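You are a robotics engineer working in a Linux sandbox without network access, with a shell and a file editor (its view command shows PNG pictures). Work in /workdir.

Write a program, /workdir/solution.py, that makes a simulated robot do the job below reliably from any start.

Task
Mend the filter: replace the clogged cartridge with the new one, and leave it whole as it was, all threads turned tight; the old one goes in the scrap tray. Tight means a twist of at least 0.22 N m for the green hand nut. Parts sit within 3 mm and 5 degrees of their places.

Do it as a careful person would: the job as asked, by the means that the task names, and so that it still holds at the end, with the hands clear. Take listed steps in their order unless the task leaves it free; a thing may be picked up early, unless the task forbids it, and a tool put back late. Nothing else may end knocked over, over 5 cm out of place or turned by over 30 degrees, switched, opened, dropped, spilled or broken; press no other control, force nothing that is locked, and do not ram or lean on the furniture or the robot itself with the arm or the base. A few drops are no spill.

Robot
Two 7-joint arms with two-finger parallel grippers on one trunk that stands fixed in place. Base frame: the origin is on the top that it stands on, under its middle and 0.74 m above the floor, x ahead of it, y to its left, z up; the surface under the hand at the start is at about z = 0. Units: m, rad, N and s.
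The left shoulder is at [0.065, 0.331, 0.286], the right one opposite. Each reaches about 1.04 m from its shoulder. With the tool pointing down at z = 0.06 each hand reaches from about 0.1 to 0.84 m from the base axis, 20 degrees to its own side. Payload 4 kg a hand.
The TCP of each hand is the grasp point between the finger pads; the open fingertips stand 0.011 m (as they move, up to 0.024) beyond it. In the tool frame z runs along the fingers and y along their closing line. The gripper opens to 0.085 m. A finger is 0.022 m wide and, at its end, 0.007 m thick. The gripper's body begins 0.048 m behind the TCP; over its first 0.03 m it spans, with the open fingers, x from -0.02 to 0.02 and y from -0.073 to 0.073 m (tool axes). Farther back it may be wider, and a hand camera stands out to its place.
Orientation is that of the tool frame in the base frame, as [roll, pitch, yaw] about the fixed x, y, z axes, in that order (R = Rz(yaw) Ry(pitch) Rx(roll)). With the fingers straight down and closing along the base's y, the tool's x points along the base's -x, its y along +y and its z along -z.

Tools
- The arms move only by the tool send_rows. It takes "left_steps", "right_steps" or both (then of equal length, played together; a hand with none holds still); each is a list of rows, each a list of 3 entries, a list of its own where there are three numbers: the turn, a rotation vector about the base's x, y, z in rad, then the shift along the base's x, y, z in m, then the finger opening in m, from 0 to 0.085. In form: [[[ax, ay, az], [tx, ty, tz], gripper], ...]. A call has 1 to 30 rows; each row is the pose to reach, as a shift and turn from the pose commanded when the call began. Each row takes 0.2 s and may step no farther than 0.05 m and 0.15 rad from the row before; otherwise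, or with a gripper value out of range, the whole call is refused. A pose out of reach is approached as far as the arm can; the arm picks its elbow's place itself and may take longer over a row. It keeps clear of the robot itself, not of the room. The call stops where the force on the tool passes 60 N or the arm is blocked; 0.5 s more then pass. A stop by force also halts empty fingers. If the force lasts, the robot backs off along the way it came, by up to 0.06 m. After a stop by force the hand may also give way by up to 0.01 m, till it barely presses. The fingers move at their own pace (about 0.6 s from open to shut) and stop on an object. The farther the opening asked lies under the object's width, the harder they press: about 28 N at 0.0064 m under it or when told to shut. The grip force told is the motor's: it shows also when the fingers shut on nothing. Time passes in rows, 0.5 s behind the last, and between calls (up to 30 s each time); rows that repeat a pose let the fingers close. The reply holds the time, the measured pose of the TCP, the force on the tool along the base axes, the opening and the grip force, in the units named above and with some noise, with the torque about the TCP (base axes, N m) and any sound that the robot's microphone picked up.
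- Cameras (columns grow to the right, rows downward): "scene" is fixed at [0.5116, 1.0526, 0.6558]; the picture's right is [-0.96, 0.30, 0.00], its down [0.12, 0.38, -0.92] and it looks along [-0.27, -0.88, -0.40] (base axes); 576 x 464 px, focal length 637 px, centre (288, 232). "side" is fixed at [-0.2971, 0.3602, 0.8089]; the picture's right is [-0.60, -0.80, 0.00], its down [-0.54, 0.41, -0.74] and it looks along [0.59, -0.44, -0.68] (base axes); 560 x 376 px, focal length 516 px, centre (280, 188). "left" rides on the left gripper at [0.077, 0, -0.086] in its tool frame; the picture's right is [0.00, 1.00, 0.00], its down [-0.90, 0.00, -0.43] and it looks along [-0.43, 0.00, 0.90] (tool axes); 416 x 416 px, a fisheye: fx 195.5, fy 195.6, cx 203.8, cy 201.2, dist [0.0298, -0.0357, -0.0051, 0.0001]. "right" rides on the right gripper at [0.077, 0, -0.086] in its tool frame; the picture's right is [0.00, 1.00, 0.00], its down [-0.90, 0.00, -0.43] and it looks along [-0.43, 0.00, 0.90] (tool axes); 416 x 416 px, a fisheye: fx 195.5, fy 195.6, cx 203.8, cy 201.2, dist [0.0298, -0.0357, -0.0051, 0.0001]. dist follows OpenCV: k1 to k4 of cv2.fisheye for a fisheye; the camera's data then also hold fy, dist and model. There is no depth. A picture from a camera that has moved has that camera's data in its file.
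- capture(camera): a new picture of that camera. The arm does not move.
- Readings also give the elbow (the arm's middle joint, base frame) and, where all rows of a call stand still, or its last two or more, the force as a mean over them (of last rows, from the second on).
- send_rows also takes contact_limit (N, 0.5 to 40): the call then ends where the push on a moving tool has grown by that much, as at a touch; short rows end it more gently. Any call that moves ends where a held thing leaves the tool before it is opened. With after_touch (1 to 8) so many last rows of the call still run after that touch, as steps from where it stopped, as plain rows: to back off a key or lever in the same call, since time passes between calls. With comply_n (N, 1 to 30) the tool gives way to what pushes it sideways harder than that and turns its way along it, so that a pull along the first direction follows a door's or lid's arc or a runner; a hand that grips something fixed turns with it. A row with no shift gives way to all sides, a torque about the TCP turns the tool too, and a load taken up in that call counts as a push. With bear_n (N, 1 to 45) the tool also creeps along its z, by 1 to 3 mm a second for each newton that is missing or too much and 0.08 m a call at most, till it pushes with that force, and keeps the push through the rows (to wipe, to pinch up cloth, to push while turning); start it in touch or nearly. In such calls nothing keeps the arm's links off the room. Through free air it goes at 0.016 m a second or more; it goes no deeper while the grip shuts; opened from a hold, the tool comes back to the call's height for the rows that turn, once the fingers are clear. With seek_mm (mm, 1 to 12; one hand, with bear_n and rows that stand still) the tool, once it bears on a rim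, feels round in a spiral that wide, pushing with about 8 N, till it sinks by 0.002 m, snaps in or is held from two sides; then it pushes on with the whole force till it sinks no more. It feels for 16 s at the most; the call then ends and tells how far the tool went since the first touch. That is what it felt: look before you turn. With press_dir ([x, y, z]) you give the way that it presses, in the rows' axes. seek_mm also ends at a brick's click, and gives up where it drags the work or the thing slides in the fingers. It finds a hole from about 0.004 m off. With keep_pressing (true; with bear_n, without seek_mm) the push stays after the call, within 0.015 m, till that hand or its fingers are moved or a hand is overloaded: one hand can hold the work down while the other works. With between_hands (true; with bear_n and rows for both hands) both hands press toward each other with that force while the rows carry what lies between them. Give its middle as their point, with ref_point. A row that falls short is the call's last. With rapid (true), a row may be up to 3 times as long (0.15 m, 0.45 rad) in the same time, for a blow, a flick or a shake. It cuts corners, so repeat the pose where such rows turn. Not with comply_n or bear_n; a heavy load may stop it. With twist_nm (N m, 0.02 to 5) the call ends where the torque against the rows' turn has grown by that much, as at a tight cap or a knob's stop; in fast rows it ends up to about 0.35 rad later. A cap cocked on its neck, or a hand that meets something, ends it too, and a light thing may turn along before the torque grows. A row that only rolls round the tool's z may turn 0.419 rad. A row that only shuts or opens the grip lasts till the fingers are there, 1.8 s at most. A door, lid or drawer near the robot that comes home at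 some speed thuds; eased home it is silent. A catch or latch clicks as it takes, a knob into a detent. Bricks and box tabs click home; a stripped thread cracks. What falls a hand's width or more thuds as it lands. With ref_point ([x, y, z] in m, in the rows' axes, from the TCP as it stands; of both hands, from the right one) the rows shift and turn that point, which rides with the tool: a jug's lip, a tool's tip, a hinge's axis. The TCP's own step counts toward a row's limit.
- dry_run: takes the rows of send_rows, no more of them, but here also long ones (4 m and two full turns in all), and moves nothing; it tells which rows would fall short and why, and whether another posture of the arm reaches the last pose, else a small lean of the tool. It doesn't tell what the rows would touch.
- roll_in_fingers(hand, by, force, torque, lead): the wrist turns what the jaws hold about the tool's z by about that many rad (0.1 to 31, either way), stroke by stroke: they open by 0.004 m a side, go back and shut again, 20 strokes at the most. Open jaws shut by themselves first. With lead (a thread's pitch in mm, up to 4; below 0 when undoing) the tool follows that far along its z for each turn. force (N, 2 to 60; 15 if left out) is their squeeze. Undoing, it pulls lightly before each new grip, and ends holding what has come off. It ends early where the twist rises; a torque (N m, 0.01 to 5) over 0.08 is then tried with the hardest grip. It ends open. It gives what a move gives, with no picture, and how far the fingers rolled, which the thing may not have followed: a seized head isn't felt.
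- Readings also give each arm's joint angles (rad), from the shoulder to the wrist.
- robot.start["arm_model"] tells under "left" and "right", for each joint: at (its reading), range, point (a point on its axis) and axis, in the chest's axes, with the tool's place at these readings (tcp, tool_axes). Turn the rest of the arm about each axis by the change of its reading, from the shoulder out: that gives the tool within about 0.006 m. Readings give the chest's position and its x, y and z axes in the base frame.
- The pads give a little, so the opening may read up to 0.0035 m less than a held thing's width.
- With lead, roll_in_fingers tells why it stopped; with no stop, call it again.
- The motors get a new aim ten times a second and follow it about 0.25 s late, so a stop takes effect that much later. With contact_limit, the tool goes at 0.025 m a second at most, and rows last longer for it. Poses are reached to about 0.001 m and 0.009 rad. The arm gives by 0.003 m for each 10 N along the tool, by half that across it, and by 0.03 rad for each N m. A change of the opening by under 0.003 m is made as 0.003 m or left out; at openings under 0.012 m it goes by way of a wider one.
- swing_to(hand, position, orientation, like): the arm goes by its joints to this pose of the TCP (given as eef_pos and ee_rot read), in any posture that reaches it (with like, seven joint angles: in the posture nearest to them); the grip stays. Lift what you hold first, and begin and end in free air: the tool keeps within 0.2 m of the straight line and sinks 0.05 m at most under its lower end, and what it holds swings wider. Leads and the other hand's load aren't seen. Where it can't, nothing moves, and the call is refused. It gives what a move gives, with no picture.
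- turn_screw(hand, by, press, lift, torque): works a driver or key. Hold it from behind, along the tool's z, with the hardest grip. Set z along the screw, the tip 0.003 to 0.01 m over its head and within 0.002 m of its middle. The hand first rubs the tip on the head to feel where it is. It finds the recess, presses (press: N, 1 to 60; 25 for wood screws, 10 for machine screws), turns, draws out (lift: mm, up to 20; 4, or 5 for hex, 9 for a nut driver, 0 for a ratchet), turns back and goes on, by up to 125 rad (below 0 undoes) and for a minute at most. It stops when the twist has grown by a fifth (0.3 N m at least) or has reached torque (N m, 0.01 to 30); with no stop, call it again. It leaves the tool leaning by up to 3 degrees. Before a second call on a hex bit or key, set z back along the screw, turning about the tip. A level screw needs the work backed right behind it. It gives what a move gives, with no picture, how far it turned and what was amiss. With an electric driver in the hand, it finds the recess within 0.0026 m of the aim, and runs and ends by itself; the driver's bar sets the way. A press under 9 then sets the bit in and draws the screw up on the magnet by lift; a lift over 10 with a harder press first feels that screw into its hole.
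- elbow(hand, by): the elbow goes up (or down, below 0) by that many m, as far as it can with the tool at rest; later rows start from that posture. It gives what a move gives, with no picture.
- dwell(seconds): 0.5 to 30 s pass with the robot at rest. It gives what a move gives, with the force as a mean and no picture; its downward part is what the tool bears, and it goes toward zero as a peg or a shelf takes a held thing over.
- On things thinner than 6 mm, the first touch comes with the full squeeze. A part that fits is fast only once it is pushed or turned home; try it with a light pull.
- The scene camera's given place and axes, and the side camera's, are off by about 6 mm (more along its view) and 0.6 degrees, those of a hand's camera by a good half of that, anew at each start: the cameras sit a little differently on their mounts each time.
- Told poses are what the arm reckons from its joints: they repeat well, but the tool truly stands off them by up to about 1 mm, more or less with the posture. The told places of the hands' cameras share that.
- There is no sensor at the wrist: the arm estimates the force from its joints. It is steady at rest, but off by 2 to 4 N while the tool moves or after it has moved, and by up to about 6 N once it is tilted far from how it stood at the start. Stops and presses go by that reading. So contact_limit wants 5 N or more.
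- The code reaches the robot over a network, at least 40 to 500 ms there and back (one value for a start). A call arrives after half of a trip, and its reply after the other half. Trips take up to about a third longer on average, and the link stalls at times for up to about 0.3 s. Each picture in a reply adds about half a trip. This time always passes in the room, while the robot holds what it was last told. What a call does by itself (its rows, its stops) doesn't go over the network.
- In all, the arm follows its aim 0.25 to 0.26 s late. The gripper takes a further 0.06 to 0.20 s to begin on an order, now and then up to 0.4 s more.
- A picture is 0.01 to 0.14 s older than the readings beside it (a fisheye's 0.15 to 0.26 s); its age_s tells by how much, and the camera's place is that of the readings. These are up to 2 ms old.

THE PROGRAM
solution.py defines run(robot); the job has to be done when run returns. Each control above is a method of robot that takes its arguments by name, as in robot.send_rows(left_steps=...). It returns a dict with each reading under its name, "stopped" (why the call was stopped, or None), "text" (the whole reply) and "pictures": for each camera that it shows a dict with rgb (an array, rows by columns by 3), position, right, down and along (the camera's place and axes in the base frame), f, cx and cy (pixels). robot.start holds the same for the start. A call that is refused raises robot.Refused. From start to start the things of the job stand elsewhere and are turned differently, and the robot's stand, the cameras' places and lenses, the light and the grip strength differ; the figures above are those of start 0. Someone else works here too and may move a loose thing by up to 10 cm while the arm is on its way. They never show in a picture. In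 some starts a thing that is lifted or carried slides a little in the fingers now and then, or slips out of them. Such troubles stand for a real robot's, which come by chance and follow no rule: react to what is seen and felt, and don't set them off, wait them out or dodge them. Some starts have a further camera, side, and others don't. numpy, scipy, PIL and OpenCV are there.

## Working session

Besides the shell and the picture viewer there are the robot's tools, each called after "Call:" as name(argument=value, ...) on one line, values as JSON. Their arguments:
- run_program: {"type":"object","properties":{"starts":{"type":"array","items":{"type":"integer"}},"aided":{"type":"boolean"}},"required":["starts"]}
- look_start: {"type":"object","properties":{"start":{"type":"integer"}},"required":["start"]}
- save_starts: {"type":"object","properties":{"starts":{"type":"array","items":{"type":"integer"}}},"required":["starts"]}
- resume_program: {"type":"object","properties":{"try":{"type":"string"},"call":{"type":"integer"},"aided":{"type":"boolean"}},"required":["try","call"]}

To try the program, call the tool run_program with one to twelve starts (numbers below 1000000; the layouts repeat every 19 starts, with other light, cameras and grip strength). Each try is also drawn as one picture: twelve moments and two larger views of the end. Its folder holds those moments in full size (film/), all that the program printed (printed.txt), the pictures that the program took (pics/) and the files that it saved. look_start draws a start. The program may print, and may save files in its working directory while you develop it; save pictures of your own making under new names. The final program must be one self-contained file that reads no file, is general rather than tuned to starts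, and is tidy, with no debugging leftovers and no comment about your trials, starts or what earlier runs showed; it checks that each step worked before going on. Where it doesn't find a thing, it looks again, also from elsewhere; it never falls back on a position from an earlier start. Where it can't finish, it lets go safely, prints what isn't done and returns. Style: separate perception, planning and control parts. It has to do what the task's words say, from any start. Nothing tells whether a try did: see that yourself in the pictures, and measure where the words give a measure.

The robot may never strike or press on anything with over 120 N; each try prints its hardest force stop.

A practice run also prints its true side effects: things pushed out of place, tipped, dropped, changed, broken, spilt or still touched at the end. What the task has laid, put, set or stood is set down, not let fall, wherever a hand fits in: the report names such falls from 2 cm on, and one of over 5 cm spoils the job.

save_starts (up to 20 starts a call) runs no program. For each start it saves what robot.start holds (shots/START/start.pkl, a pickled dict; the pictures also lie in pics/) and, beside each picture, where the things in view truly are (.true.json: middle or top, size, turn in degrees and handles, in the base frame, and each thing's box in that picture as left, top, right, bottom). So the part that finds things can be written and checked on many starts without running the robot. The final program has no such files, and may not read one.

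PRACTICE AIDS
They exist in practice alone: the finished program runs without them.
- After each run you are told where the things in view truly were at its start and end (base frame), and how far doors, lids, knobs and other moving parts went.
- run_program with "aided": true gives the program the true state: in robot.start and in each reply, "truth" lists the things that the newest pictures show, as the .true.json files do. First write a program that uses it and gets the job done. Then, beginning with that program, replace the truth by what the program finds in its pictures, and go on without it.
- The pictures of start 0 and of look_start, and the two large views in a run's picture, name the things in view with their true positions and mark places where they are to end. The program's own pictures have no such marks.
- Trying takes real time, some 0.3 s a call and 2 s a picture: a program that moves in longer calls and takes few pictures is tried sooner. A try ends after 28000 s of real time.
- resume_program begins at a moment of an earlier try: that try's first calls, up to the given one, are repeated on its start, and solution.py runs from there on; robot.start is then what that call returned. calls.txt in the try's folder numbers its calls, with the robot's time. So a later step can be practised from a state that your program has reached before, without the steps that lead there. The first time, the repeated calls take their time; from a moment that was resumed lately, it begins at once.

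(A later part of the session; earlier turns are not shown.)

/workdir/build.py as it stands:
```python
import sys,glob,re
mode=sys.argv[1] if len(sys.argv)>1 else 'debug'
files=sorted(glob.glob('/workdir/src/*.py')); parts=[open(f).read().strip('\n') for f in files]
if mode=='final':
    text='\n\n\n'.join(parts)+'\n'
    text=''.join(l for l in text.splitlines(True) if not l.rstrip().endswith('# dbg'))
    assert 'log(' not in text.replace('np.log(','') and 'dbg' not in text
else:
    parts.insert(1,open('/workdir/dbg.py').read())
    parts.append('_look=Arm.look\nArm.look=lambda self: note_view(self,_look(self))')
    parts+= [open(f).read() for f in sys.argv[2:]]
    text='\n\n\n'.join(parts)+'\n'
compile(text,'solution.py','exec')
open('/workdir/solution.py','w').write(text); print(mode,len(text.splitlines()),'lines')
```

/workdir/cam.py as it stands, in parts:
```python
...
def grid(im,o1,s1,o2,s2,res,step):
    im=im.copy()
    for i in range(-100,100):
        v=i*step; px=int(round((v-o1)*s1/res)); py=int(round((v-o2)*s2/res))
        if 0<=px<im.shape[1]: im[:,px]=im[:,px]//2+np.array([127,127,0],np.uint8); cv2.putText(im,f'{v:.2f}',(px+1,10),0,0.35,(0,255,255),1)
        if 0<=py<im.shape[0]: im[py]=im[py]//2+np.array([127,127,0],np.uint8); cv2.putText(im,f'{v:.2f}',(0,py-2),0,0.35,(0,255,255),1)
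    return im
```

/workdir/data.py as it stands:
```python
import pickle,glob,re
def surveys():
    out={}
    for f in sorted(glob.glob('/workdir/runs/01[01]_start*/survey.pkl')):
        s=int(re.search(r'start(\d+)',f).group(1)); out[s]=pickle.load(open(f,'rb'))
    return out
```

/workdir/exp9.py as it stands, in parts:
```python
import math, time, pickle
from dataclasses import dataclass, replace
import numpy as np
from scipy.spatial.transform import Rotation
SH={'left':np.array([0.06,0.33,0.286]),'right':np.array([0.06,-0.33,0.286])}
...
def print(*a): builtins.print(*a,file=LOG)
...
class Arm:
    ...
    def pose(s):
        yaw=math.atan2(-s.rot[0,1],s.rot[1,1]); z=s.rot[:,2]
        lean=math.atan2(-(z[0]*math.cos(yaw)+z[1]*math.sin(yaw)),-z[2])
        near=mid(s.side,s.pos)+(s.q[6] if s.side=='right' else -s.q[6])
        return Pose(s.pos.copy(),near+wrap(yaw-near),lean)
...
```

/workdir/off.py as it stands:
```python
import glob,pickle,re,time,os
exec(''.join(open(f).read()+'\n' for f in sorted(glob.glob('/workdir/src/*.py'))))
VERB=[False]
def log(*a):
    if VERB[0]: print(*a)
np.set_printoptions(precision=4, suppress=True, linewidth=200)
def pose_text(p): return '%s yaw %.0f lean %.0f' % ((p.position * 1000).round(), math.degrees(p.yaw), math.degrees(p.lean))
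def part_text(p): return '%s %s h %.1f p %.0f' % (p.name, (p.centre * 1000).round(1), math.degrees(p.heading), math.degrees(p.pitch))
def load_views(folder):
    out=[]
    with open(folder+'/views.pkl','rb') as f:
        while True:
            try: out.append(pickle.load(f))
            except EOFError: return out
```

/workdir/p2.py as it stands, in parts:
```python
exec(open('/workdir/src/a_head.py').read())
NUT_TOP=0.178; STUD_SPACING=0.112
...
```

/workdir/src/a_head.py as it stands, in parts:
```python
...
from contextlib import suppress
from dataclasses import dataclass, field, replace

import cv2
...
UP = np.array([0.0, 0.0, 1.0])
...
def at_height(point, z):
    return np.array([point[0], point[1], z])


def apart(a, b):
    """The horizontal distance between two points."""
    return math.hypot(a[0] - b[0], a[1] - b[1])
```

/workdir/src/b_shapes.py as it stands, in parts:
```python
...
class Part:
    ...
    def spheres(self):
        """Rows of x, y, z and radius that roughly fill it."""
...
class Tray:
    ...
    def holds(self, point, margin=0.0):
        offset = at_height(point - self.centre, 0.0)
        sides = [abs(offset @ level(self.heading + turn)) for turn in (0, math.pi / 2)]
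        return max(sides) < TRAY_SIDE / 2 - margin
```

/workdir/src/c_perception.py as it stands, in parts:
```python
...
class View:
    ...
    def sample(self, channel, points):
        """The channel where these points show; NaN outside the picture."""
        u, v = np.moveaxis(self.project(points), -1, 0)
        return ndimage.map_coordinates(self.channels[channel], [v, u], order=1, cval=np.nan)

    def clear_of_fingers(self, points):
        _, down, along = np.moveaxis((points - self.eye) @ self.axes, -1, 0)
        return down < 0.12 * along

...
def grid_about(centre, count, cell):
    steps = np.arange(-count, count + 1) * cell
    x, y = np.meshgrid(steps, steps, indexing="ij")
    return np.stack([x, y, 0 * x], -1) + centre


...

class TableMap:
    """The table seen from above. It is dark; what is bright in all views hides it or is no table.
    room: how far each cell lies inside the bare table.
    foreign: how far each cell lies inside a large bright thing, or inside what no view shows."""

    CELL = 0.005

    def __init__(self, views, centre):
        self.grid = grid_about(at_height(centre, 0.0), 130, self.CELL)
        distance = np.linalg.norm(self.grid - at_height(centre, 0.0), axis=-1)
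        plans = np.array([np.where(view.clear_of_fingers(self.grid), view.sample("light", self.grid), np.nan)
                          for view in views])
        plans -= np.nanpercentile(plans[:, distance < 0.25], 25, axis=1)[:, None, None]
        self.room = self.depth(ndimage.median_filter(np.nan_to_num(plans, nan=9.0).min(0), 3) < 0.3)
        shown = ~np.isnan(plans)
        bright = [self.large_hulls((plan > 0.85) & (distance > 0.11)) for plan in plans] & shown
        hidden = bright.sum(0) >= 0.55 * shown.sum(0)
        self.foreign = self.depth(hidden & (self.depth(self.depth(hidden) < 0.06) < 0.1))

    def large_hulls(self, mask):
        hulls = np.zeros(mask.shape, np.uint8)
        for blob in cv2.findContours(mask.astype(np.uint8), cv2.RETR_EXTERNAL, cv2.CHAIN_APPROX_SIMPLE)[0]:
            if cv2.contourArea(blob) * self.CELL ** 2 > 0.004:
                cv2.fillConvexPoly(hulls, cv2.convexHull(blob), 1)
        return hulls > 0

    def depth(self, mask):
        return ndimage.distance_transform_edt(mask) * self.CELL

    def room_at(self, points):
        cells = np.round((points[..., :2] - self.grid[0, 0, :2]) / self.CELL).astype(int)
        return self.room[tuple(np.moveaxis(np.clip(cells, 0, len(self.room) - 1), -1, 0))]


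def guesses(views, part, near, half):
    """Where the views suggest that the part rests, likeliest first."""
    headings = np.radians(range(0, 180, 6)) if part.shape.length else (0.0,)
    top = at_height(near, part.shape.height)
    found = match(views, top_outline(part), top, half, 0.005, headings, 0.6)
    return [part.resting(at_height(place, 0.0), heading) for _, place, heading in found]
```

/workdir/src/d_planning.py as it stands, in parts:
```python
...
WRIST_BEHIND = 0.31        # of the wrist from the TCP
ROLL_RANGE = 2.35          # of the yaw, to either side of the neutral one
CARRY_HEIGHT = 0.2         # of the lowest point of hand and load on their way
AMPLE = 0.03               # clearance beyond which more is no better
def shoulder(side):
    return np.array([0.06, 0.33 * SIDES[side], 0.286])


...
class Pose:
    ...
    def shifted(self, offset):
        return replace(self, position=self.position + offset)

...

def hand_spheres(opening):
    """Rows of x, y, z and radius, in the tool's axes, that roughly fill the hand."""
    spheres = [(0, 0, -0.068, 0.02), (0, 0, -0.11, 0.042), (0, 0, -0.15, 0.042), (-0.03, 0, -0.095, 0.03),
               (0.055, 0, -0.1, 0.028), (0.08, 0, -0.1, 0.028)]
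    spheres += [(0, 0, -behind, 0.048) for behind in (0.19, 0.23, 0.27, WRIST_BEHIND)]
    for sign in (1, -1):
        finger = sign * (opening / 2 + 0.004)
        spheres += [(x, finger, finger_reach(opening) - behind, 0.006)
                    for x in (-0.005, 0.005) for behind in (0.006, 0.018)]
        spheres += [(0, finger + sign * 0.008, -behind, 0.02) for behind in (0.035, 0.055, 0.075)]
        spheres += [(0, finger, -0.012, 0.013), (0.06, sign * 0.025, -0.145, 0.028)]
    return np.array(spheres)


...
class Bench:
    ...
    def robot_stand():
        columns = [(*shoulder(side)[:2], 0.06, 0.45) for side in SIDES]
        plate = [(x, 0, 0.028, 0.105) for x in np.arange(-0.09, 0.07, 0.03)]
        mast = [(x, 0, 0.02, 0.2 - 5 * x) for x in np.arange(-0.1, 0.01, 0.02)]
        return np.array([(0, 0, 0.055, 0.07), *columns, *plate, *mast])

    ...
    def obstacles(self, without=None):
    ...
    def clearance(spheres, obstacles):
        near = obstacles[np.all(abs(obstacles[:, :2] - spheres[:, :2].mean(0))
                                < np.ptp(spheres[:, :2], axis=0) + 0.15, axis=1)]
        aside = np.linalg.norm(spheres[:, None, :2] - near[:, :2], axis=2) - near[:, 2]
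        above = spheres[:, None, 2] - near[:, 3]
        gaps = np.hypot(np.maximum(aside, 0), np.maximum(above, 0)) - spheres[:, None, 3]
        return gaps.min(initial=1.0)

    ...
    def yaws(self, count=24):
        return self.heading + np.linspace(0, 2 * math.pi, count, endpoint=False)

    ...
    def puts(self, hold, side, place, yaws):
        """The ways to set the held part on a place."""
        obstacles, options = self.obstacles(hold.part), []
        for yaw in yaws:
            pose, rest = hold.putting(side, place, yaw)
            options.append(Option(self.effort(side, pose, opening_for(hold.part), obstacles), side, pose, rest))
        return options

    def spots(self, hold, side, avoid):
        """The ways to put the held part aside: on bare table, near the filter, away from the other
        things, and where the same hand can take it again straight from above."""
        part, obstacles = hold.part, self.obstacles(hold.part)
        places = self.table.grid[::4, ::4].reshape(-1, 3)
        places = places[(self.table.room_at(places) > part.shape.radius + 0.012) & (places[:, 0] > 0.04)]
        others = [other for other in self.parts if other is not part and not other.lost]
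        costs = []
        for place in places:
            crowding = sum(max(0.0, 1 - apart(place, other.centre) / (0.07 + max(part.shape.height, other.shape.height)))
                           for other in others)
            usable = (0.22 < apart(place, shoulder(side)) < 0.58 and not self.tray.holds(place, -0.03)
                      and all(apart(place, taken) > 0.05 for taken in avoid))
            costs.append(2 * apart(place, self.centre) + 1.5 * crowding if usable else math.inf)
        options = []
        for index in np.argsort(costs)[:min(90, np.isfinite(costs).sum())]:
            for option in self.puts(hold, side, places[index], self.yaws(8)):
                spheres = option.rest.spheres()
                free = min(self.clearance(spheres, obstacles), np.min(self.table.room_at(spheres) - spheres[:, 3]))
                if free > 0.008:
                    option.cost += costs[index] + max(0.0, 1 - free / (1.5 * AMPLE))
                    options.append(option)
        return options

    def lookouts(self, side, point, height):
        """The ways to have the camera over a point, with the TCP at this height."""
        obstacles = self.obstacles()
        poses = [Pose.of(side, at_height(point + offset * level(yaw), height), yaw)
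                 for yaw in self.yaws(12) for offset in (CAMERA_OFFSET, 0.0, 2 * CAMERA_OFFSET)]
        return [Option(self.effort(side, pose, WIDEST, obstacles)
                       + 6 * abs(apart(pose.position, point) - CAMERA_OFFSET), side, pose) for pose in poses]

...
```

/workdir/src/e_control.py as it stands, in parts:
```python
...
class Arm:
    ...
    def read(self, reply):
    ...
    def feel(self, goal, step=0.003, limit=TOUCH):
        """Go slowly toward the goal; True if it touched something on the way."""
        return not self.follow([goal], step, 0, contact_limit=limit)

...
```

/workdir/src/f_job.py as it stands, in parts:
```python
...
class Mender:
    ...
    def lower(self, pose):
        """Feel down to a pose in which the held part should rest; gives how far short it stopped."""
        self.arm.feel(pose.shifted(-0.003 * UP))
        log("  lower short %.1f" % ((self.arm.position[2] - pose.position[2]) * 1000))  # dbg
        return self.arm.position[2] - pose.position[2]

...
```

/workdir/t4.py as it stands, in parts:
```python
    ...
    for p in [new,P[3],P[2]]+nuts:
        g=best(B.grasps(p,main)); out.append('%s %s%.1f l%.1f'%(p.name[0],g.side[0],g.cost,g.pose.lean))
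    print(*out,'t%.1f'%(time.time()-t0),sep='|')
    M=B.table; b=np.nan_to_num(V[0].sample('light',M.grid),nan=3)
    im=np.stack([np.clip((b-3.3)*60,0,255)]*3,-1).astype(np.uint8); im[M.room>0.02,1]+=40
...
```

View /workdir/v/a.png

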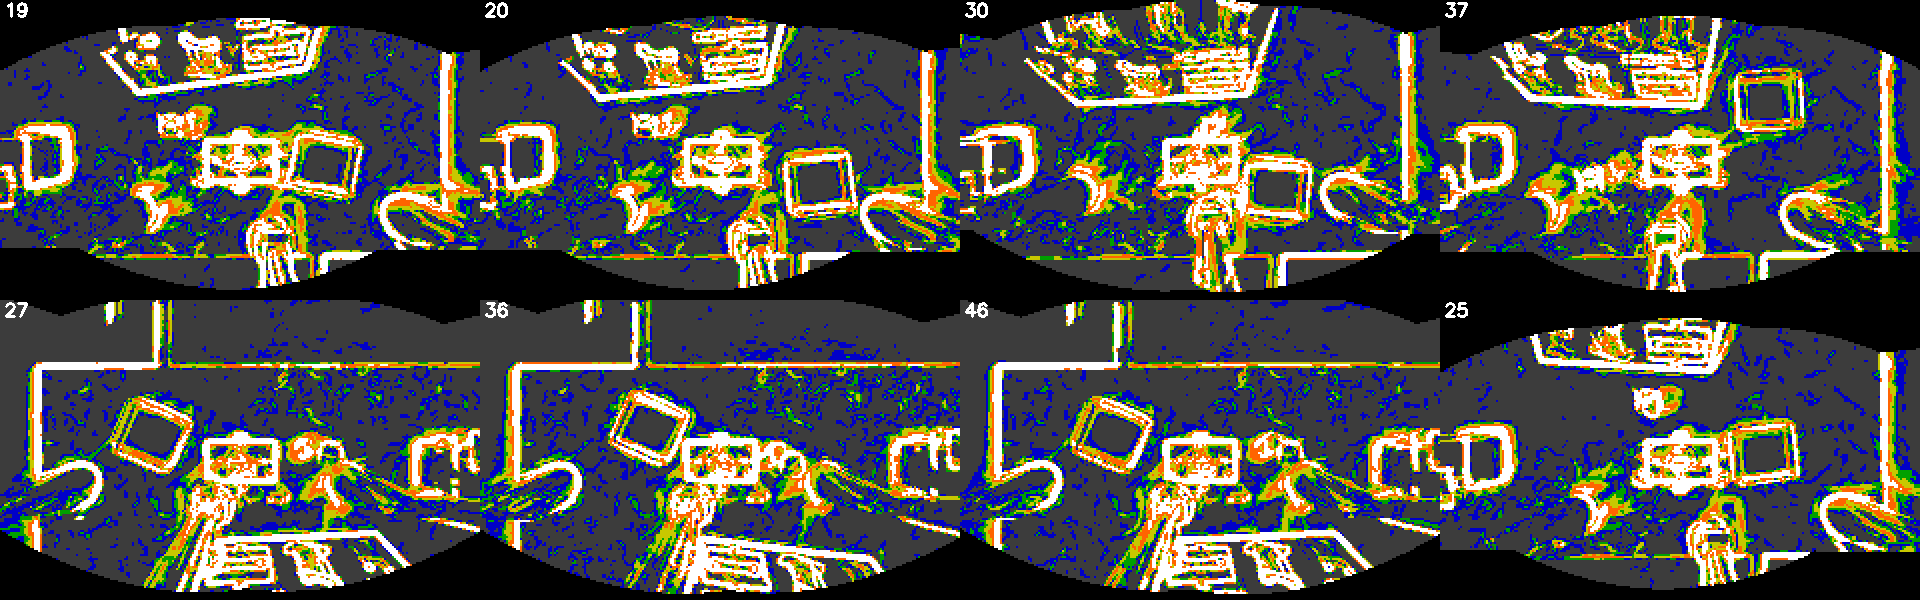

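```bash
cd /workdir && python - <<'EOF'
p='src/c_perception.py'
s=open(p).read()
i=s.index('class TableMap:'); j=s.index('def guesses')
s=s[:i]+'''class TableMap:
    """The bench seen from above, in cells.
    foreign: how far each cell lies inside a large bright thing, or inside what no view shows.
    room: how far each cell lies inside the bare table that is all round the filter."""

    CELL = 0.005

    def __init__(self, views, centre):
        self.grid = grid_about(at_height(centre, 0.0), 130, self.CELL)
        distance = np.linalg.norm(self.grid - at_height(centre, 0.0), axis=-1)
        plans = np.array([np.where(view.clear_of_fingers(self.grid), view.sample("light", self.grid), np.nan)
                          for view in views])
        plans -= np.nanpercentile(plans[:, distance < 0.25], 25, axis=1)[:, None, None]
        shown = ~np.isnan(plans)
        bright = [self.large_hulls((plan > 0.85) & (distance > 0.11)) for plan in plans] & shown
        hidden = bright.sum(0) >= 0.55 * shown.sum(0)
        self.foreign = self.depth(hidden & (self.depth(self.depth(hidden) < 0.06) < 0.1))

        slopes = [ndimage.gaussian_gradient_magnitude(plan, 1.0, truncate=2) for plan in plans]
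        steep = np.ma.median(np.ma.masked_invalid(slopes), axis=0).filled(1.0) > 0.04
        edges, _ = ndimage.label(steep | hidden, np.ones((3, 3)))
        room = self.depth((edges == 0) | (np.bincount(edges.ravel())[edges] < 20))
        patches, _ = ndimage.label(room > 0.02)
        near = np.isin(patches, patches[(distance < 0.17) & (patches > 0)])
        self.room = np.where(self.depth(~near) < 0.02, room, 0.0)

    def depth(self, mask):
        return ndimage.distance_transform_edt(mask) * self.CELL

    def large_hulls(self, mask):
        hulls = np.zeros(mask.shape, np.uint8)
        for blob in cv2.findContours(mask.astype(np.uint8), cv2.RETR_EXTERNAL, cv2.CHAIN_APPROX_SIMPLE)[0]:
            if cv2.contourArea(blob) * self.CELL ** 2 > 0.004:
                cv2.fillConvexPoly(hulls, cv2.convexHull(blob), 1)
        return hulls > 0

    def room_at(self, points):
        cells = np.round((points[..., :2] - self.grid[0, 0, :2]) / self.CELL).astype(int)
        return self.room[tuple(np.moveaxis(np.clip(cells, 0, len(self.room) - 1), -1, 0))]


'''+s[j:]
open(p,'w').write(s)
p='src/d_planning.py'
s=open(p).read()
s=s.replace("ROLL_RANGE = 2.35 ","ROLL_RANGE = 2.6  ").replace("(*shoulder(side)[:2], 0.06, 0.45)","(*shoulder(side)[:2], 0.05, 0.45)")
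s=s.replace("0.22 < apart(place, shoulder(side)) < 0.58 and","0.22 < apart(place, shoulder(side)) < 0.58 and apart(place, self.centre) < 0.33\n                      and")
open(p,'w').write(s)
s=open('t4.py').read()
s=s.replace("out.append('%s %s%.1f l%.1f'%(p.name[0],g.side[0],g.cost,g.pose.lean))","out.append('%s %s%.1f l%.1f'%(p.name[0],g.side[0],g.cost,g.pose.lean)); p.lost=True")
s=s.replace("    M=B.table;","    for p in B.parts: p.lost=False\n    M=B.table;").replace("    print(*out,","    if s in (27,30,33,36,46): print(*out,")
open('t4.py','w').write(s)
EOF
python t4.py
```

```text
27|r|n r0.6/0.3 z0.23|n r0.6/0.6 z0.23|y r0.9/1.3 z0.23|b r0.9/1.2 z0.30|o r0.4/0.0 z0.29|n l0.8 l0.0|b r0.0 l0.0|y r0.3 l0.0|n r0.0 l0.0|n r0.0 l0.0|t9.7
30|l|n l0.6/0.5 z0.23|n l0.6/0.8 z0.23|y l0.9/2.2 z0.23|b l0.9/1.2 z0.30|o l0.4/0.1 z0.29|n l0.3 l0.0|b l0.3 l0.0|y l0.5 l0.0|n l0.0 l0.0|n l0.0 l0.0|t8.6
33|l|n l0.6/0.5 z0.23|n l0.6/0.6 z0.23|y l0.9/1.6 z0.23|b l0.9/2.1 z0.30|o l0.4/0.0 z0.29|n r3.6 l-0.3|b l0.0 l0.0|y l0.1 l0.0|n l0.0 l0.0|n l0.1 l0.0|t9.8
36|r|n r0.6/0.3 z0.23|n r0.6/0.5 z0.23|y r0.9/1.3 z0.23|b r0.9/1.5 z0.30|o r0.4/0.0 z0.29|n l0.7 l0.0|b r0.0 l0.0|y r0.1 l0.0|n r0.0 l0.0|n r0.0 l0.0|t9.2
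46|r|n r0.6/0.3 z0.23|n r0.6/0.4 z0.23|y r0.9/1.5 z0.23|b r0.9/1.5 z0.30|o r0.4/0.0 z0.29|n l0.8 l0.0|b r0.3 l0.0|y r0.1 l0.0|n r0.0 l0.0|n r0.0 l0.0|t9.1
```

View /workdir/v/a.png

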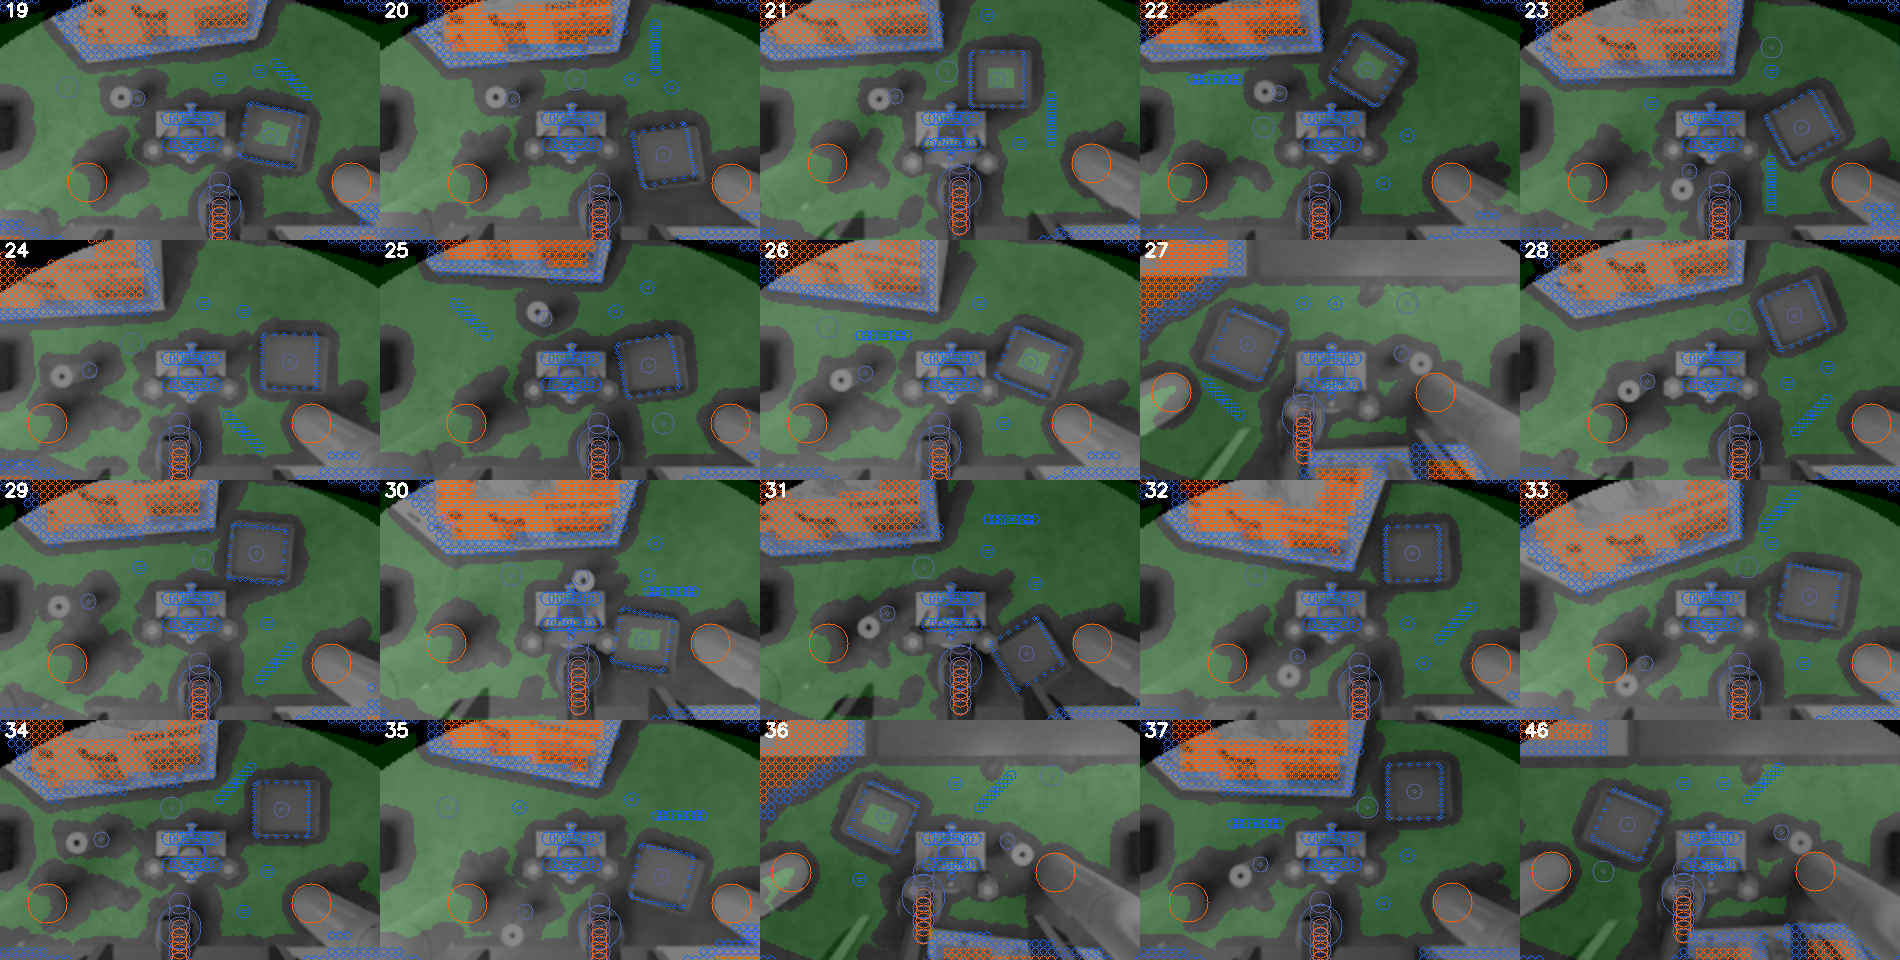

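```bash
cd /workdir && python - <<'EOF'
p='src/d_planning.py'
s=open(p).read()
i=s.index('        part, obstacles = hold.part, self.obstacles(hold.part)\n        places'); j=s.index('    def lookouts')
s=s[:i]+'''        part, obstacles = hold.part, self.obstacles(hold.part)

        def free_round(spheres):
            return min(self.clearance(spheres, obstacles), np.min(self.table.room_at(spheres) - spheres[:, 3]))

        def cramp(free):
            return 1.5 * max(0.0, 1 - free / (2 * AMPLE))

        ranked = []
        for place in self.table.grid[self.table.room > 0.03][::11]:
            if (0.22 < apart(place, shoulder(side)) < 0.58 and apart(place, self.centre) < 0.33 and place[0] > 0.04
                    and not self.tray.holds(place) and all(apart(place, taken) > 0.05 for taken in avoid)):
                crowding = sum(max(0.0, 1 - apart(place, other.centre) / (0.07 + max(part.shape.height, other.top)))
                               for other in self.parts if other is not part and other.foot < 0.01)
                cost = 2 * apart(place, self.centre) + crowding
                ranked.append((cost + cramp(free_round(np.array([[*place, 0.03]]))), cost, place))
        options = []
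        for _, cost, place in sorted(ranked, key=lambda entry: entry[0])[:100]:
            for option in self.puts(hold, side, place, self.yaws(8)):
                free = free_round(option.rest.spheres())
                if free > 0.008:
                    options.append(replace(option, cost=option.cost + cost + cramp(free)))
        return options

'''+s[j:]
s=s.replace("def hand_spheres(opening):","@cache\ndef hand_spheres(opening):")
open(p,'w').write(s)
p='src/a_head.py'
s=open(p).read()
s=s.replace("from dataclasses import dataclass, field, replace\n","from dataclasses import dataclass, replace\nfrom functools import cache\n")
open(p,'w').write(s)
p='src/f_job.py'
s=open(p).read()
s=s.replace('''        self.arm.feel(pose.shifted(-0.003 * UP))
        log("  lower short %.1f" % ((self.arm.position[2] - pose.position[2]) * 1000))  # dbg''','''        self.arm.feel(pose.shifted(-0.004 * UP))
        log("  lower short %.1f" % ((self.arm.position[2] - pose.position[2]) * 1000), self.arm.stopped)  # dbg''')
open(p,'w').write(s)
EOF
python t4.py && python build.py
```

```text
27|r|n r0.6/0.3 z0.23|n r0.6/1.0 z0.23|y r0.9/1.8 z0.23|b r0.9/1.5 z0.30|o r0.4/0.0 z0.29|n l0.8 l0.0|b r0.1 l0.0|y r0.1 l0.0|n r0.0 l0.0|n r0.0 l0.0|t9.3
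30|l|n l0.6/0.5 z0.23|n l0.6/1.6 z0.23|y l0.9/2.0 z0.23|b l0.9/1.6 z0.30|o l0.4/0.1 z0.29|n l0.3 l0.0|b l0.2 l0.0|y l0.4 l0.0|n l0.0 l0.0|n l0.1 l0.0|t9.8
33|l|n l0.6/0.6 z0.23|n l0.6/0.7 z0.23|y l0.9/1.8 z0.23|b l0.9/2.3 z0.30|o l0.4/0.0 z0.29|n r3.6 l-0.3|b l0.0 l0.0|y l0.1 l0.0|n l0.0 l0.0|n l0.1 l0.0|t12.9
36|r|n r0.6/0.3 z0.23|n r0.6/0.6 z0.23|y r0.9/1.5 z0.23|b r0.9/1.3 z0.30|o r0.4/0.0 z0.29|n l0.7 l0.0|b r0.0 l0.0|y r0.1 l0.0|n r0.0 l0.0|n r0.1 l0.0|t10.7
46|r|n r0.6/0.3 z0.23|n r0.6/1.0 z0.23|y r0.9/1.3 z0.23|b r0.9/1.7 z0.30|o r0.4/0.0 z0.29|n l0.8 l0.0|b r0.0 l0.0|y r0.0 l0.0|n r0.0 l0.0|n r0.0 l0.0|t10.4
debug 1318 lines
```

View /workdir/v/a.png

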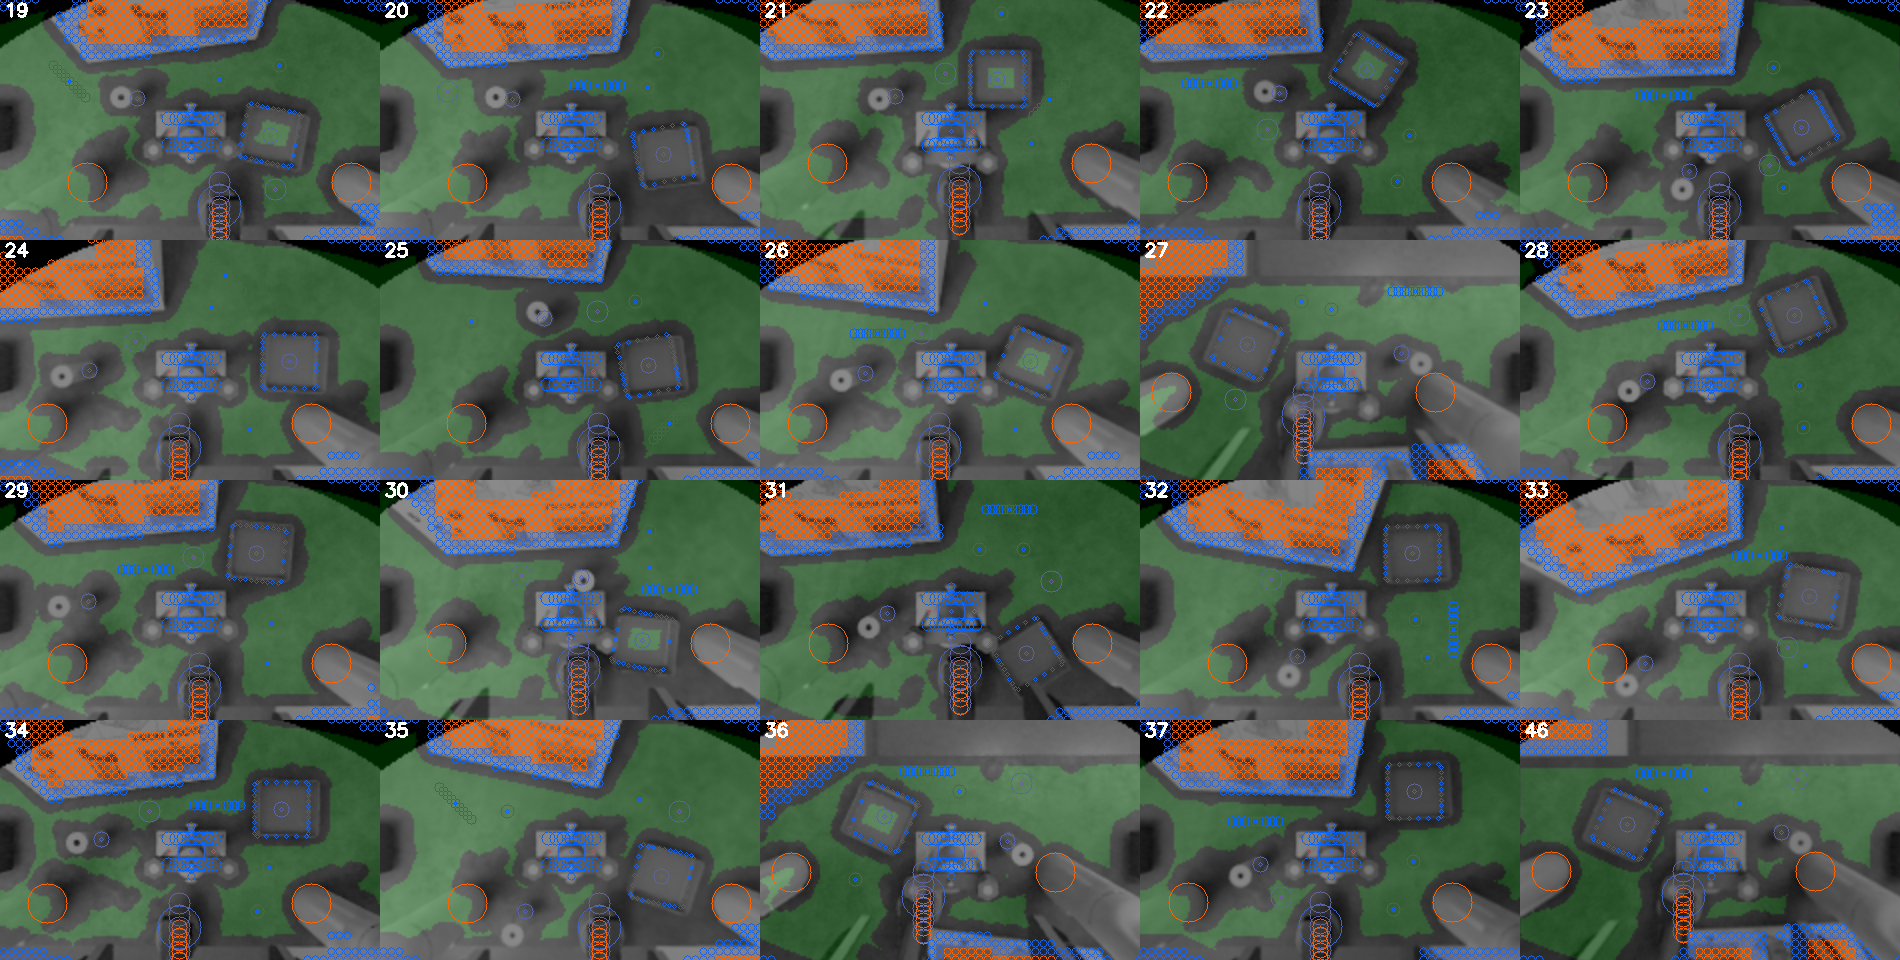

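Call:
run_program(starts=[38,65,52,49], aided=true)

```text
start 38: the program ran to its end; ended at 1007 s after 625 calls; force stops 0; side effects: none; picture: runs/012_start38/film.png
truly, at the start (base frame, m): new cartridge middle [0.27, 0.208, 0.048], turned 124.0 degrees; filter bell middle [0.189, 0.07, 0.101], turned -90.0 degrees; clamp yoke middle [0.189, 0.07, 0.146], turned -90.0 degrees; green hand nut middle [0.189, 0.126, 0.165], turned -90.0 degrees; green hand nut middle [0.189, 0.014, 0.165], turned -90.0 degrees; scrap tray top [0.178, -0.125, 0.004], turned 79.0 degrees; filter leaflet middle [0.483, 0.132, 0.133], turned -82.0 degrees; scrap tray middle [0.178, -0.125, 0.018], turned -101.0 degrees
truly, at the end (base frame, m): new cartridge middle [0.27, 0.208, 0.048], turned 124.0 degrees; filter bell middle [0.289, 0.38, 0.061], turned 0.0 degrees; clamp yoke middle [0.319, 0.065, 0.006], turned -44.0 degrees; green hand nut middle [0.324, -0.014, 0.013], turned -45.0 degrees; green hand nut middle [0.349, -0.165, 0.013], turned -45.0 degrees; clogged cartridge middle [0.189, 0.07, 0.088], turned -90.0 degrees; scrap tray top [0.178, -0.125, 0.004], turned 79.0 degrees
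truly, parts that move: mailer right inner wall turns from 90 (shut) to 0 (open) degrees: 0 at the start, 0 to 0 on the way, 0 at the end; mailer right wall top turns from 90 (shut) to 0 (open) degrees: 0 at the start, 0 to 0 on the way, 0 at the end; mailer right lid wing turns from 90 (shut) to 0 (open) degrees: 0 at the start, 0 to 0 on the way, 0 at the end; mailer right back ear turns from 90 (shut) to 0 (open) degrees: 0 at the start, 0 to 0 on the way, 0 at the end; mailer right outer wall turns from 90 (shut) to 0 (open) degrees: -0 at the start, -0 to -0 on the way, -0 at the end
Trouble: the clogged cartridge is not to be seen.
Trouble: the clogged cartridge is not to be seen.
Trouble: the clogged cartridge is not to be seen.
Trouble: the clogged cartridge is not to be seen.
Trouble: the clogged cartridge is not to be seen.
Trouble: the clogged cartridge is not to be seen.
Not done: scrap the clogged cartridge; fit the new cartridge; fit the bell; fit the yoke; screw on the right nut; screw on the left nut; check that the right nut is tight; check that the left nut is tight; check that the clogged cartridge is in the tray.

start 65: the program ran to its end; ended at 1125 s after 632 calls; force stops 0; side effects: fh yoke on the floor; fh nut1 on the floor; picture: runs/012_start65/film.png
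truly, at the start (base frame, m): new cartridge middle [0.157, -0.246, 0.048], turned 153.0 degrees; filter bell middle [0.111, -0.07, 0.101], turned 90.0 degrees; clamp yoke middle [0.111, -0.07, 0.146], turned 90.0 degrees; green hand nut middle [0.111, -0.126, 0.165], turned 90.0 degrees; green hand nut middle [0.111, -0.014, 0.165], turned 90.0 degrees; scrap tray top [0.181, 0.138, 0.004], turned -113.0 degrees; label middle [0.155, -0.575, 0.075], turned 90.0 degrees
truly, at the end (base frame, m): new cartridge middle [0.11, -0.07, 0.088], turned 94.0 degrees; filter bell middle [0.111, -0.07, 0.101], turned 90.0 degrees; clamp yoke middle [0.43, -0.114, -0.734], turned 52.0 degrees; green hand nut middle [0.266, -0.075, 0.013], turned 45.0 degrees; green hand nut middle [0.431, -0.008, -0.727], turned 33.0 degrees; clogged cartridge middle [0.179, 0.141, 0.052], turned 44.0 degrees; scrap tray top [0.181, 0.138, 0.004], turned -113.0 degrees
truly, parts that move: mailer right inner wall turns from 90 (shut) to 0 (open) degrees: 0 at the start, 0 to 0 on the way, 0 at the end
Trouble: the yoke is not to be seen.
Trouble: the yoke is not to be seen.
Trouble: the yoke is not to be seen.
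Trouble: the yoke is not to be seen.
Trouble: the yoke is not to be seen.
Trouble: the yoke is not to be seen.
Not done: fit the yoke; screw on the right nut; screw on the left nut; check that the right nut is tight; check that the left nut is tight; check that the clogged cartridge is in the tray.

start 52: the program ran to its end; ended at 635 s after 322 calls; force stops 0; side effects: none; picture: runs/012_start52/film.png
truly, at the start (base frame, m): new cartridge middle [0.057, 0.237, 0.048], turned 146.0 degrees; filter bell middle [0.189, 0.07, 0.101], turned -90.0 degrees; clamp yoke middle [0.189, 0.07, 0.146], turned -90.0 degrees; green hand nut middle [0.189, 0.126, 0.165], turned -90.0 degrees; green hand nut middle [0.189, 0.014, 0.165], turned -90.0 degrees; scrap tray top [0.225, -0.172, 0.004], turned 82.0 degrees; filter leaflet middle [0.393, 0.228, 0.133], turned -71.0 degrees
truly, at the end (base frame, m): new cartridge middle [0.057, 0.237, 0.048], turned 146.0 degrees; filter bell middle [0.064, 0.096, 0.061], turned -1.0 degrees; clamp yoke middle [0.309, -0.035, 0.006], turned -90.0 degrees; green hand nut middle [0.05, -0.173, 0.013], turned 0.0 degrees; green hand nut middle [0.389, -0.105, 0.013], turned -30.0 degrees; clogged cartridge middle [0.227, -0.174, 0.052], turned -105.0 degrees; scrap tray top [0.225, -0.172, 0.004], turned 82.0 degrees
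Trouble: the right nut slipped out of the fingers.
Trouble: no hand gets to the new cartridge.
Trouble: no hand gets to the new cartridge.
Trouble: no hand gets to the new cartridge.
Trouble: no hand gets to the new cartridge.
Trouble: no hand gets to the new cartridge.
Trouble: no hand gets to the new cartridge.
Not done: fit the new cartridge; fit the bell; fit the yoke; screw on the right nut; screw on the left nut; check that the right nut is tight; check that the left nut is tight; check that the clogged cartridge is in the tray.

start 49: the program ran to its end; ended at 1354 s after 828 calls; force stops 0; side effects: none; picture: runs/012_start49/film.png
truly, at the start (base frame, m): new cartridge middle [0.224, -0.007, 0.048], turned 88.0 degrees; filter bell middle [0.139, 0.02, 0.101], turned -90.0 degrees; clamp yoke middle [0.139, 0.02, 0.146], turned -90.0 degrees; green hand nut middle [0.139, 0.076, 0.165], turned -90.0 degrees; green hand nut middle [0.139, -0.036, 0.165], turned -90.0 degrees; scrap tray top [0.068, -0.155, 0.004], turned 84.0 degrees; filter leaflet middle [0.39, 0.119, 0.133], turned -87.0 degrees
truly, at the end (base frame, m): new cartridge middle [0.139, 0.02, 0.088], turned 13.0 degrees; filter bell middle [0.139, 0.021, 0.101], turned -140.0 degrees; clamp yoke middle [0.139, 0.02, 0.146], turned -90.0 degrees; green hand nut middle [0.326, -0.18, 0.013], turned -45.0 degrees; green hand nut middle [0.287, -0.053, 0.013], turned -148.0 degrees; clogged cartridge middle [0.068, -0.157, 0.052], turned 0.0 degrees; scrap tray top [0.068, -0.155, 0.004], turned 84.0 degrees
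Trouble: the left arm refused a move: the rows must be a list of 1 to 30 entries.
Trouble: the right nut slipped out of the fingers.
Trouble: the right nut is not to be seen.
Trouble: the right nut is not to be seen.
Trouble: the right nut is not to be seen.
Trouble: the right nut is not to be seen.
Not done: screw on the right nut; screw on the left nut; check that the right nut is tight; check that the left nut is tight; check that the clogged cartridge is in the tray.
```

```bash
cd /workdir && cat > lg.sh <<'EOF'
#!/bin/bash
# lg.sh folder [from] [to] [all]
awk -v a=${2:-0} -v b=${3:-99999} '$1>=a && $1<=b' runs/$1/log.txt | if [ -z "$4" ]; then grep -v -E '  \. (left|right)|  pic |  match |  fit |undo rise|do up|    T '; else cat; fi | cut -c1-${W:-190}
EOF
chmod +x lg.sh; ./lg.sh 012_start65 0 720
```

```text
   0.0 STEP look at the bench
  70.4 survey {'right': array([[ 0.111 , -0.1263,  0.178 ],
  70.4 STEP take off the right nut
  80.7   go the right nut right cost 0.56 [ 111.2 -126.9  178. ] yaw 270 lean 0 3
  84.9   sight right nut [ 111.2 -126.9  165. ] h 90.2 p 0 -> right nut [ 110.7 -126.3  165. ] h 90.2 p 0
 212.8   go a free spot right cost 0.32 [265.7 -75.7  26.6] yaw 225 lean 0 3
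 230.2   lower short 0.0 stopped in row 10 (right hand): the force on the tool changed by as much as was asked; the commanded pose now lies on the row's line, as far along as the tool got
 233.0   sight right nut [266.  -75.9  13. ] h 225.0 p 0 -> right nut [266.2 -75.8  13. ] h 225.0 p 0
 233.0 STEP take off the left nut
 233.0   go the left nut right cost 0.55 [110.9 -14.9 178. ] yaw 270 lean 0 3
 237.7   sight left nut [110.9 -14.9 165. ] h 90.2 p 0 -> left nut [111.1 -14.2 165. ] h 90.2 p 0
 366.3   go a free spot right cost 0.66 [431.   -5.5  26. ] yaw 225 lean -0 3
 368.7     elbow [ 0.329  -0.2349  0.595 ]
 386.1   lower short -3.4 None
 388.8   sight left nut [431.   -5.9  13. ] h 225.0 p 0 -> None
 388.8 STEP take off the yoke
 388.8   go the yoke right cost 0.90 [111.  -70.9 165.5] yaw 270 lean 0 3
 393.8   sight yoke [111.  -70.9 146. ] h 90.2 p 0 -> yoke [110.7 -71.  146. ] h 90.1 p 0
 399.6   in hand yoke [110.7 -71.  146. ] h 90.1 p 0 -> yoke [110.4 -71.  146. ] h 89.8 p 0
 401.9   go a free spot right cost 0.70 [ 431.4 -115.9   25.9] yaw 270 lean 0 3
 416.1   lower short -4.2 None
 419.0   sight yoke [ 431.  -115.9    6. ] h 90.0 p 0 -> None
 419.0 STEP take off the bell
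 419.0   go the bell right cost 0.91 [111.  -70.9 125. ] yaw 225 lean 0 3
 424.4   sight bell [111.  -70.9  90. ] h 90.2 p 0 -> bell [111.3 -69.7  90. ] h 90.2 p 0
 431.1   in hand bell [111.3 -69.7  90. ] h 90.2 p 0 -> bell [111.7 -69.8  90. ] h 90.2 p 0
 436.8   go a free spot right cost 1.47 [ 285.7 -280.8   85.5] yaw 180 lean 0 3
 451.2   lower short 0.2 stopped in row 10 (right hand): the force on the tool changed by as much as was asked; the commanded pose now lies on the row's line, as far along as the tool got
 454.1   sight bell [ 286.  -280.9   50. ] h 0.0 p 0 -> bell [ 287.  -281.1   50. ] h 0.0 p 0
 454.1 STEP scrap the clogged cartridge
 454.1   go the clogged cartridge right cost 0.40 [111.  -70.9 123. ] yaw 300 lean 0 3
 461.1   sight clogged cartridge [111.  -70.9  88. ] h 90.2 p 0 -> clogged cartridge [111.3 -70.2  88. ] h 90.2 p 0
 466.7   in hand clogged cartridge [111.3 -70.2  88. ] h 90.2 p 0 -> clogged cartridge [111.6 -70.4  88. ] h 90.2 p 0
 469.6   go the tray right cost 0.00 [178.3 140.7  86.9] yaw 255 lean -0 3
 474.2   tray Tray(centre=array([0.1782, 0.1403, 0.    ]), heading=np.float64(1.1519173063162575)) Tray(centre=array([0.183 , 0.1403, 0.    ]), heading=np.float64(1.1519173063162575))
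 483.1   lower short 0.2 stopped in row 10 (right hand): the force on the tool changed by as much as was asked; the commanded pose now lies on the row's line, as far along as the tool got
 485.8   sight clogged cartridge [178.2 140.3  52. ] h 75.0 p 0 -> clogged cartridge [179.5 140.3  52. ] h 75.0 p 0
 485.8 STEP fit the new cartridge
 494.4   go the new cartridge left cost 0.82 [ 157.  -246.9   83. ] yaw 165 lean 0 3
 500.8   sight new cartridge [ 157.  -246.9   48. ] h 0.0 p 0 -> new cartridge [ 157.6 -246.8   48. ] h 0.0 p 0
 506.8   in hand new cartridge [ 157.6 -246.8   48. ] h 0.0 p 0 -> None
 506.8   go the filter left cost 0.35 [110.9 -71.2 124. ] yaw 105 lean 0 3
 523.7   lower short -0.3 stopped in row 18 (left hand): the force on the tool changed by as much as was asked; the commanded pose now lies on the row's line, as far along as the tool got
 526.3   sight new cartridge [111.  -70.9  88. ] h -75.0 p 0 -> new cartridge [110.2 -71.5  88. ] h -75.0 p 0
 526.3 STEP fit the bell
 534.2   go the bell right cost 0.00 [ 287.  -281.1   85. ] yaw 195 lean 0 3
 538.4   sight bell [ 287.  -281.1   50. ] h 0.0 p 0 -> bell [ 286.9 -280.9   50. ] h 0.0 p 0
 545.1   in hand bell [ 286.9 -280.9   50. ] h 0.0 p 0 -> bell [ 287.4 -281.2   50. ] h 0.0 p 0
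 545.1   go the filter right cost 0.92 [110.6 -70.7 124.7] yaw 240 lean 0 3
 563.4   lower short -0.2 stopped in row 16 (right hand): the force on the tool changed by as much as was asked; the commanded pose now lies on the row's line, as far along as the tool got
 566.3   sight bell [111.1 -70.3  90. ] h 60.0 p 0 -> bell [111.3 -70.   90. ] h 60.0 p 0
 566.3 STEP fit the yoke
 566.3   go a lookout right cost 0.00 [ 364.4 -154.4  300. ] yaw 210 lean 0 3
 570.6   go a lookout right cost 0.01 [ 454.4 -154.4  300. ] yaw 210 lean 0 3
 575.5   go a lookout right cost 0.01 [318.9 -76.7 300. ] yaw 210 lean 0 3
 582.2   go a lookout right cost 0.01 [ 318.9 -232.1  300. ] yaw 210 lean 0 3
 588.3   go a lookout right cost 0.01 [409.2 -76.4 300. ] yaw 210 lean 0 3
 594.8   go a lookout right cost 0.01 [ 409.2 -232.5  300. ] yaw 210 lean 0 3
 600.4   go a lookout right cost 0.01 [ 274.4 -154.4  300. ] yaw 210 lean 0 3
 606.5   go a lookout right cost 0.47 [ 554.  -115.9  300. ] yaw 180 lean 0 3
 612.9   go a lookout right cost 0.01 [291.6  -9.9 300. ] yaw 240 lean 0 3
 620.0   go a lookout right cost 0.01 [ 253.1 -288.6  300. ] yaw 180 lean 0 3
 628.6   go a lookout right cost 0.01 [463.9  19.1 300. ] yaw 210 lean 0 3
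 637.0   go a lookout right cost 0.01 [ 453.6 -289.4  300. ] yaw 180 lean 0 3
 643.9   go a lookout right cost 0.01 [ 192.6 -182.6  300. ] yaw 240 lean 0 3
 650.9 TROUBLE the yoke is not to be seen
 656.2   go a lookout right cost 0.00 [ 364.4 -154.4  300. ] yaw 210 lean 0 3
 659.5   go a lookout right cost 0.01 [ 454.4 -154.4  300. ] yaw 210 lean 0 3
 664.2   go a lookout right cost 0.01 [318.9 -76.7 300. ] yaw 210 lean 0 3
 671.1   go a lookout right cost 0.01 [ 318.9 -232.1  300. ] yaw 210 lean 0 3
 678.6   go a lookout right cost 0.01 [409.2 -76.4 300. ] yaw 210 lean 0 3
 685.4   go a lookout right cost 0.01 [ 409.2 -232.5  300. ] yaw 210 lean 0 3
 692.3   go a lookout right cost 0.01 [ 274.4 -154.4  300. ] yaw 210 lean 0 3
 699.9   go a lookout right cost 0.47 [ 554.  -115.9  300. ] yaw 180 lean 0 3
 707.0   go a lookout right cost 0.01 [291.6  -9.9 300. ] yaw 240 lean 0 3
 714.3   go a lookout right cost 0.01 [ 253.1 -288.6  300. ] yaw 180 lean 0 3
```

```bash
cd /workdir && grep -E ' T (clamp|green)' runs/012_start65/log.txt | awk '$1>300' | cut -c1-120
```

```text
 311.2         T green hand nut [0.111, -0.014, 0.17] yaw -39.0 tilt 0
 324.1         T green hand nut [0.111, -0.014, 0.17] yaw -159.0 tilt 0
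 337.6         T green hand nut [0.111, -0.014, 0.171] yaw 82.0 tilt 0
 350.7         T green hand nut [0.111, -0.014, 0.172] yaw -39.0 tilt 0
 363.8         T green hand nut [0.111, -0.014, 0.173] yaw -158.0 tilt 0
 365.1         T green hand nut [0.112, -0.014, 0.176] yaw -159.0 tilt 0
 366.3         T green hand nut [0.112, -0.014, 0.19] yaw -159.0 tilt 1
 368.7         T green hand nut [0.112, -0.014, 0.22] yaw -159.0 tilt 0
 371.4         T green hand nut [0.111, -0.014, 0.22] yaw -159.0 tilt 0
 376.0         T green hand nut [0.416, -0.006, 0.22] yaw 53.0 tilt 0
 377.9         T green hand nut [0.431, -0.005, 0.143] yaw 46.0 tilt 0
 382.5         T green hand nut [0.43, -0.005, 0.046] yaw 45.0 tilt 0
 383.5         T green hand nut [0.43, -0.006, 0.036] yaw 45.0 tilt 0
 386.1         T green hand nut [0.431, -0.005, 0.009] yaw 46.0 tilt 0
 387.4         T green hand nut [0.431, -0.008, -0.716] yaw 33.0 tilt 0
 388.8         T green hand nut [0.431, -0.008, -0.727] yaw 33.0 tilt 0
 401.9         T clamp yoke [0.11, -0.07, 0.18] yaw 90.0 tilt 0
 404.2         T clamp yoke [0.11, -0.07, 0.213] yaw 90.0 tilt 1
 407.8         T clamp yoke [0.432, -0.115, 0.136] yaw 90.0 tilt 0
 412.4         T clamp yoke [0.432, -0.114, 0.039] yaw 90.0 tilt 0
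 413.5         T clamp yoke [0.432, -0.114, 0.029] yaw 90.0 tilt 0
 416.1         T clamp yoke [0.432, -0.115, 0.002] yaw 90.0 tilt 0
 417.5         T clamp yoke [0.43, -0.114, -0.734] yaw 52.0 tilt 0
```

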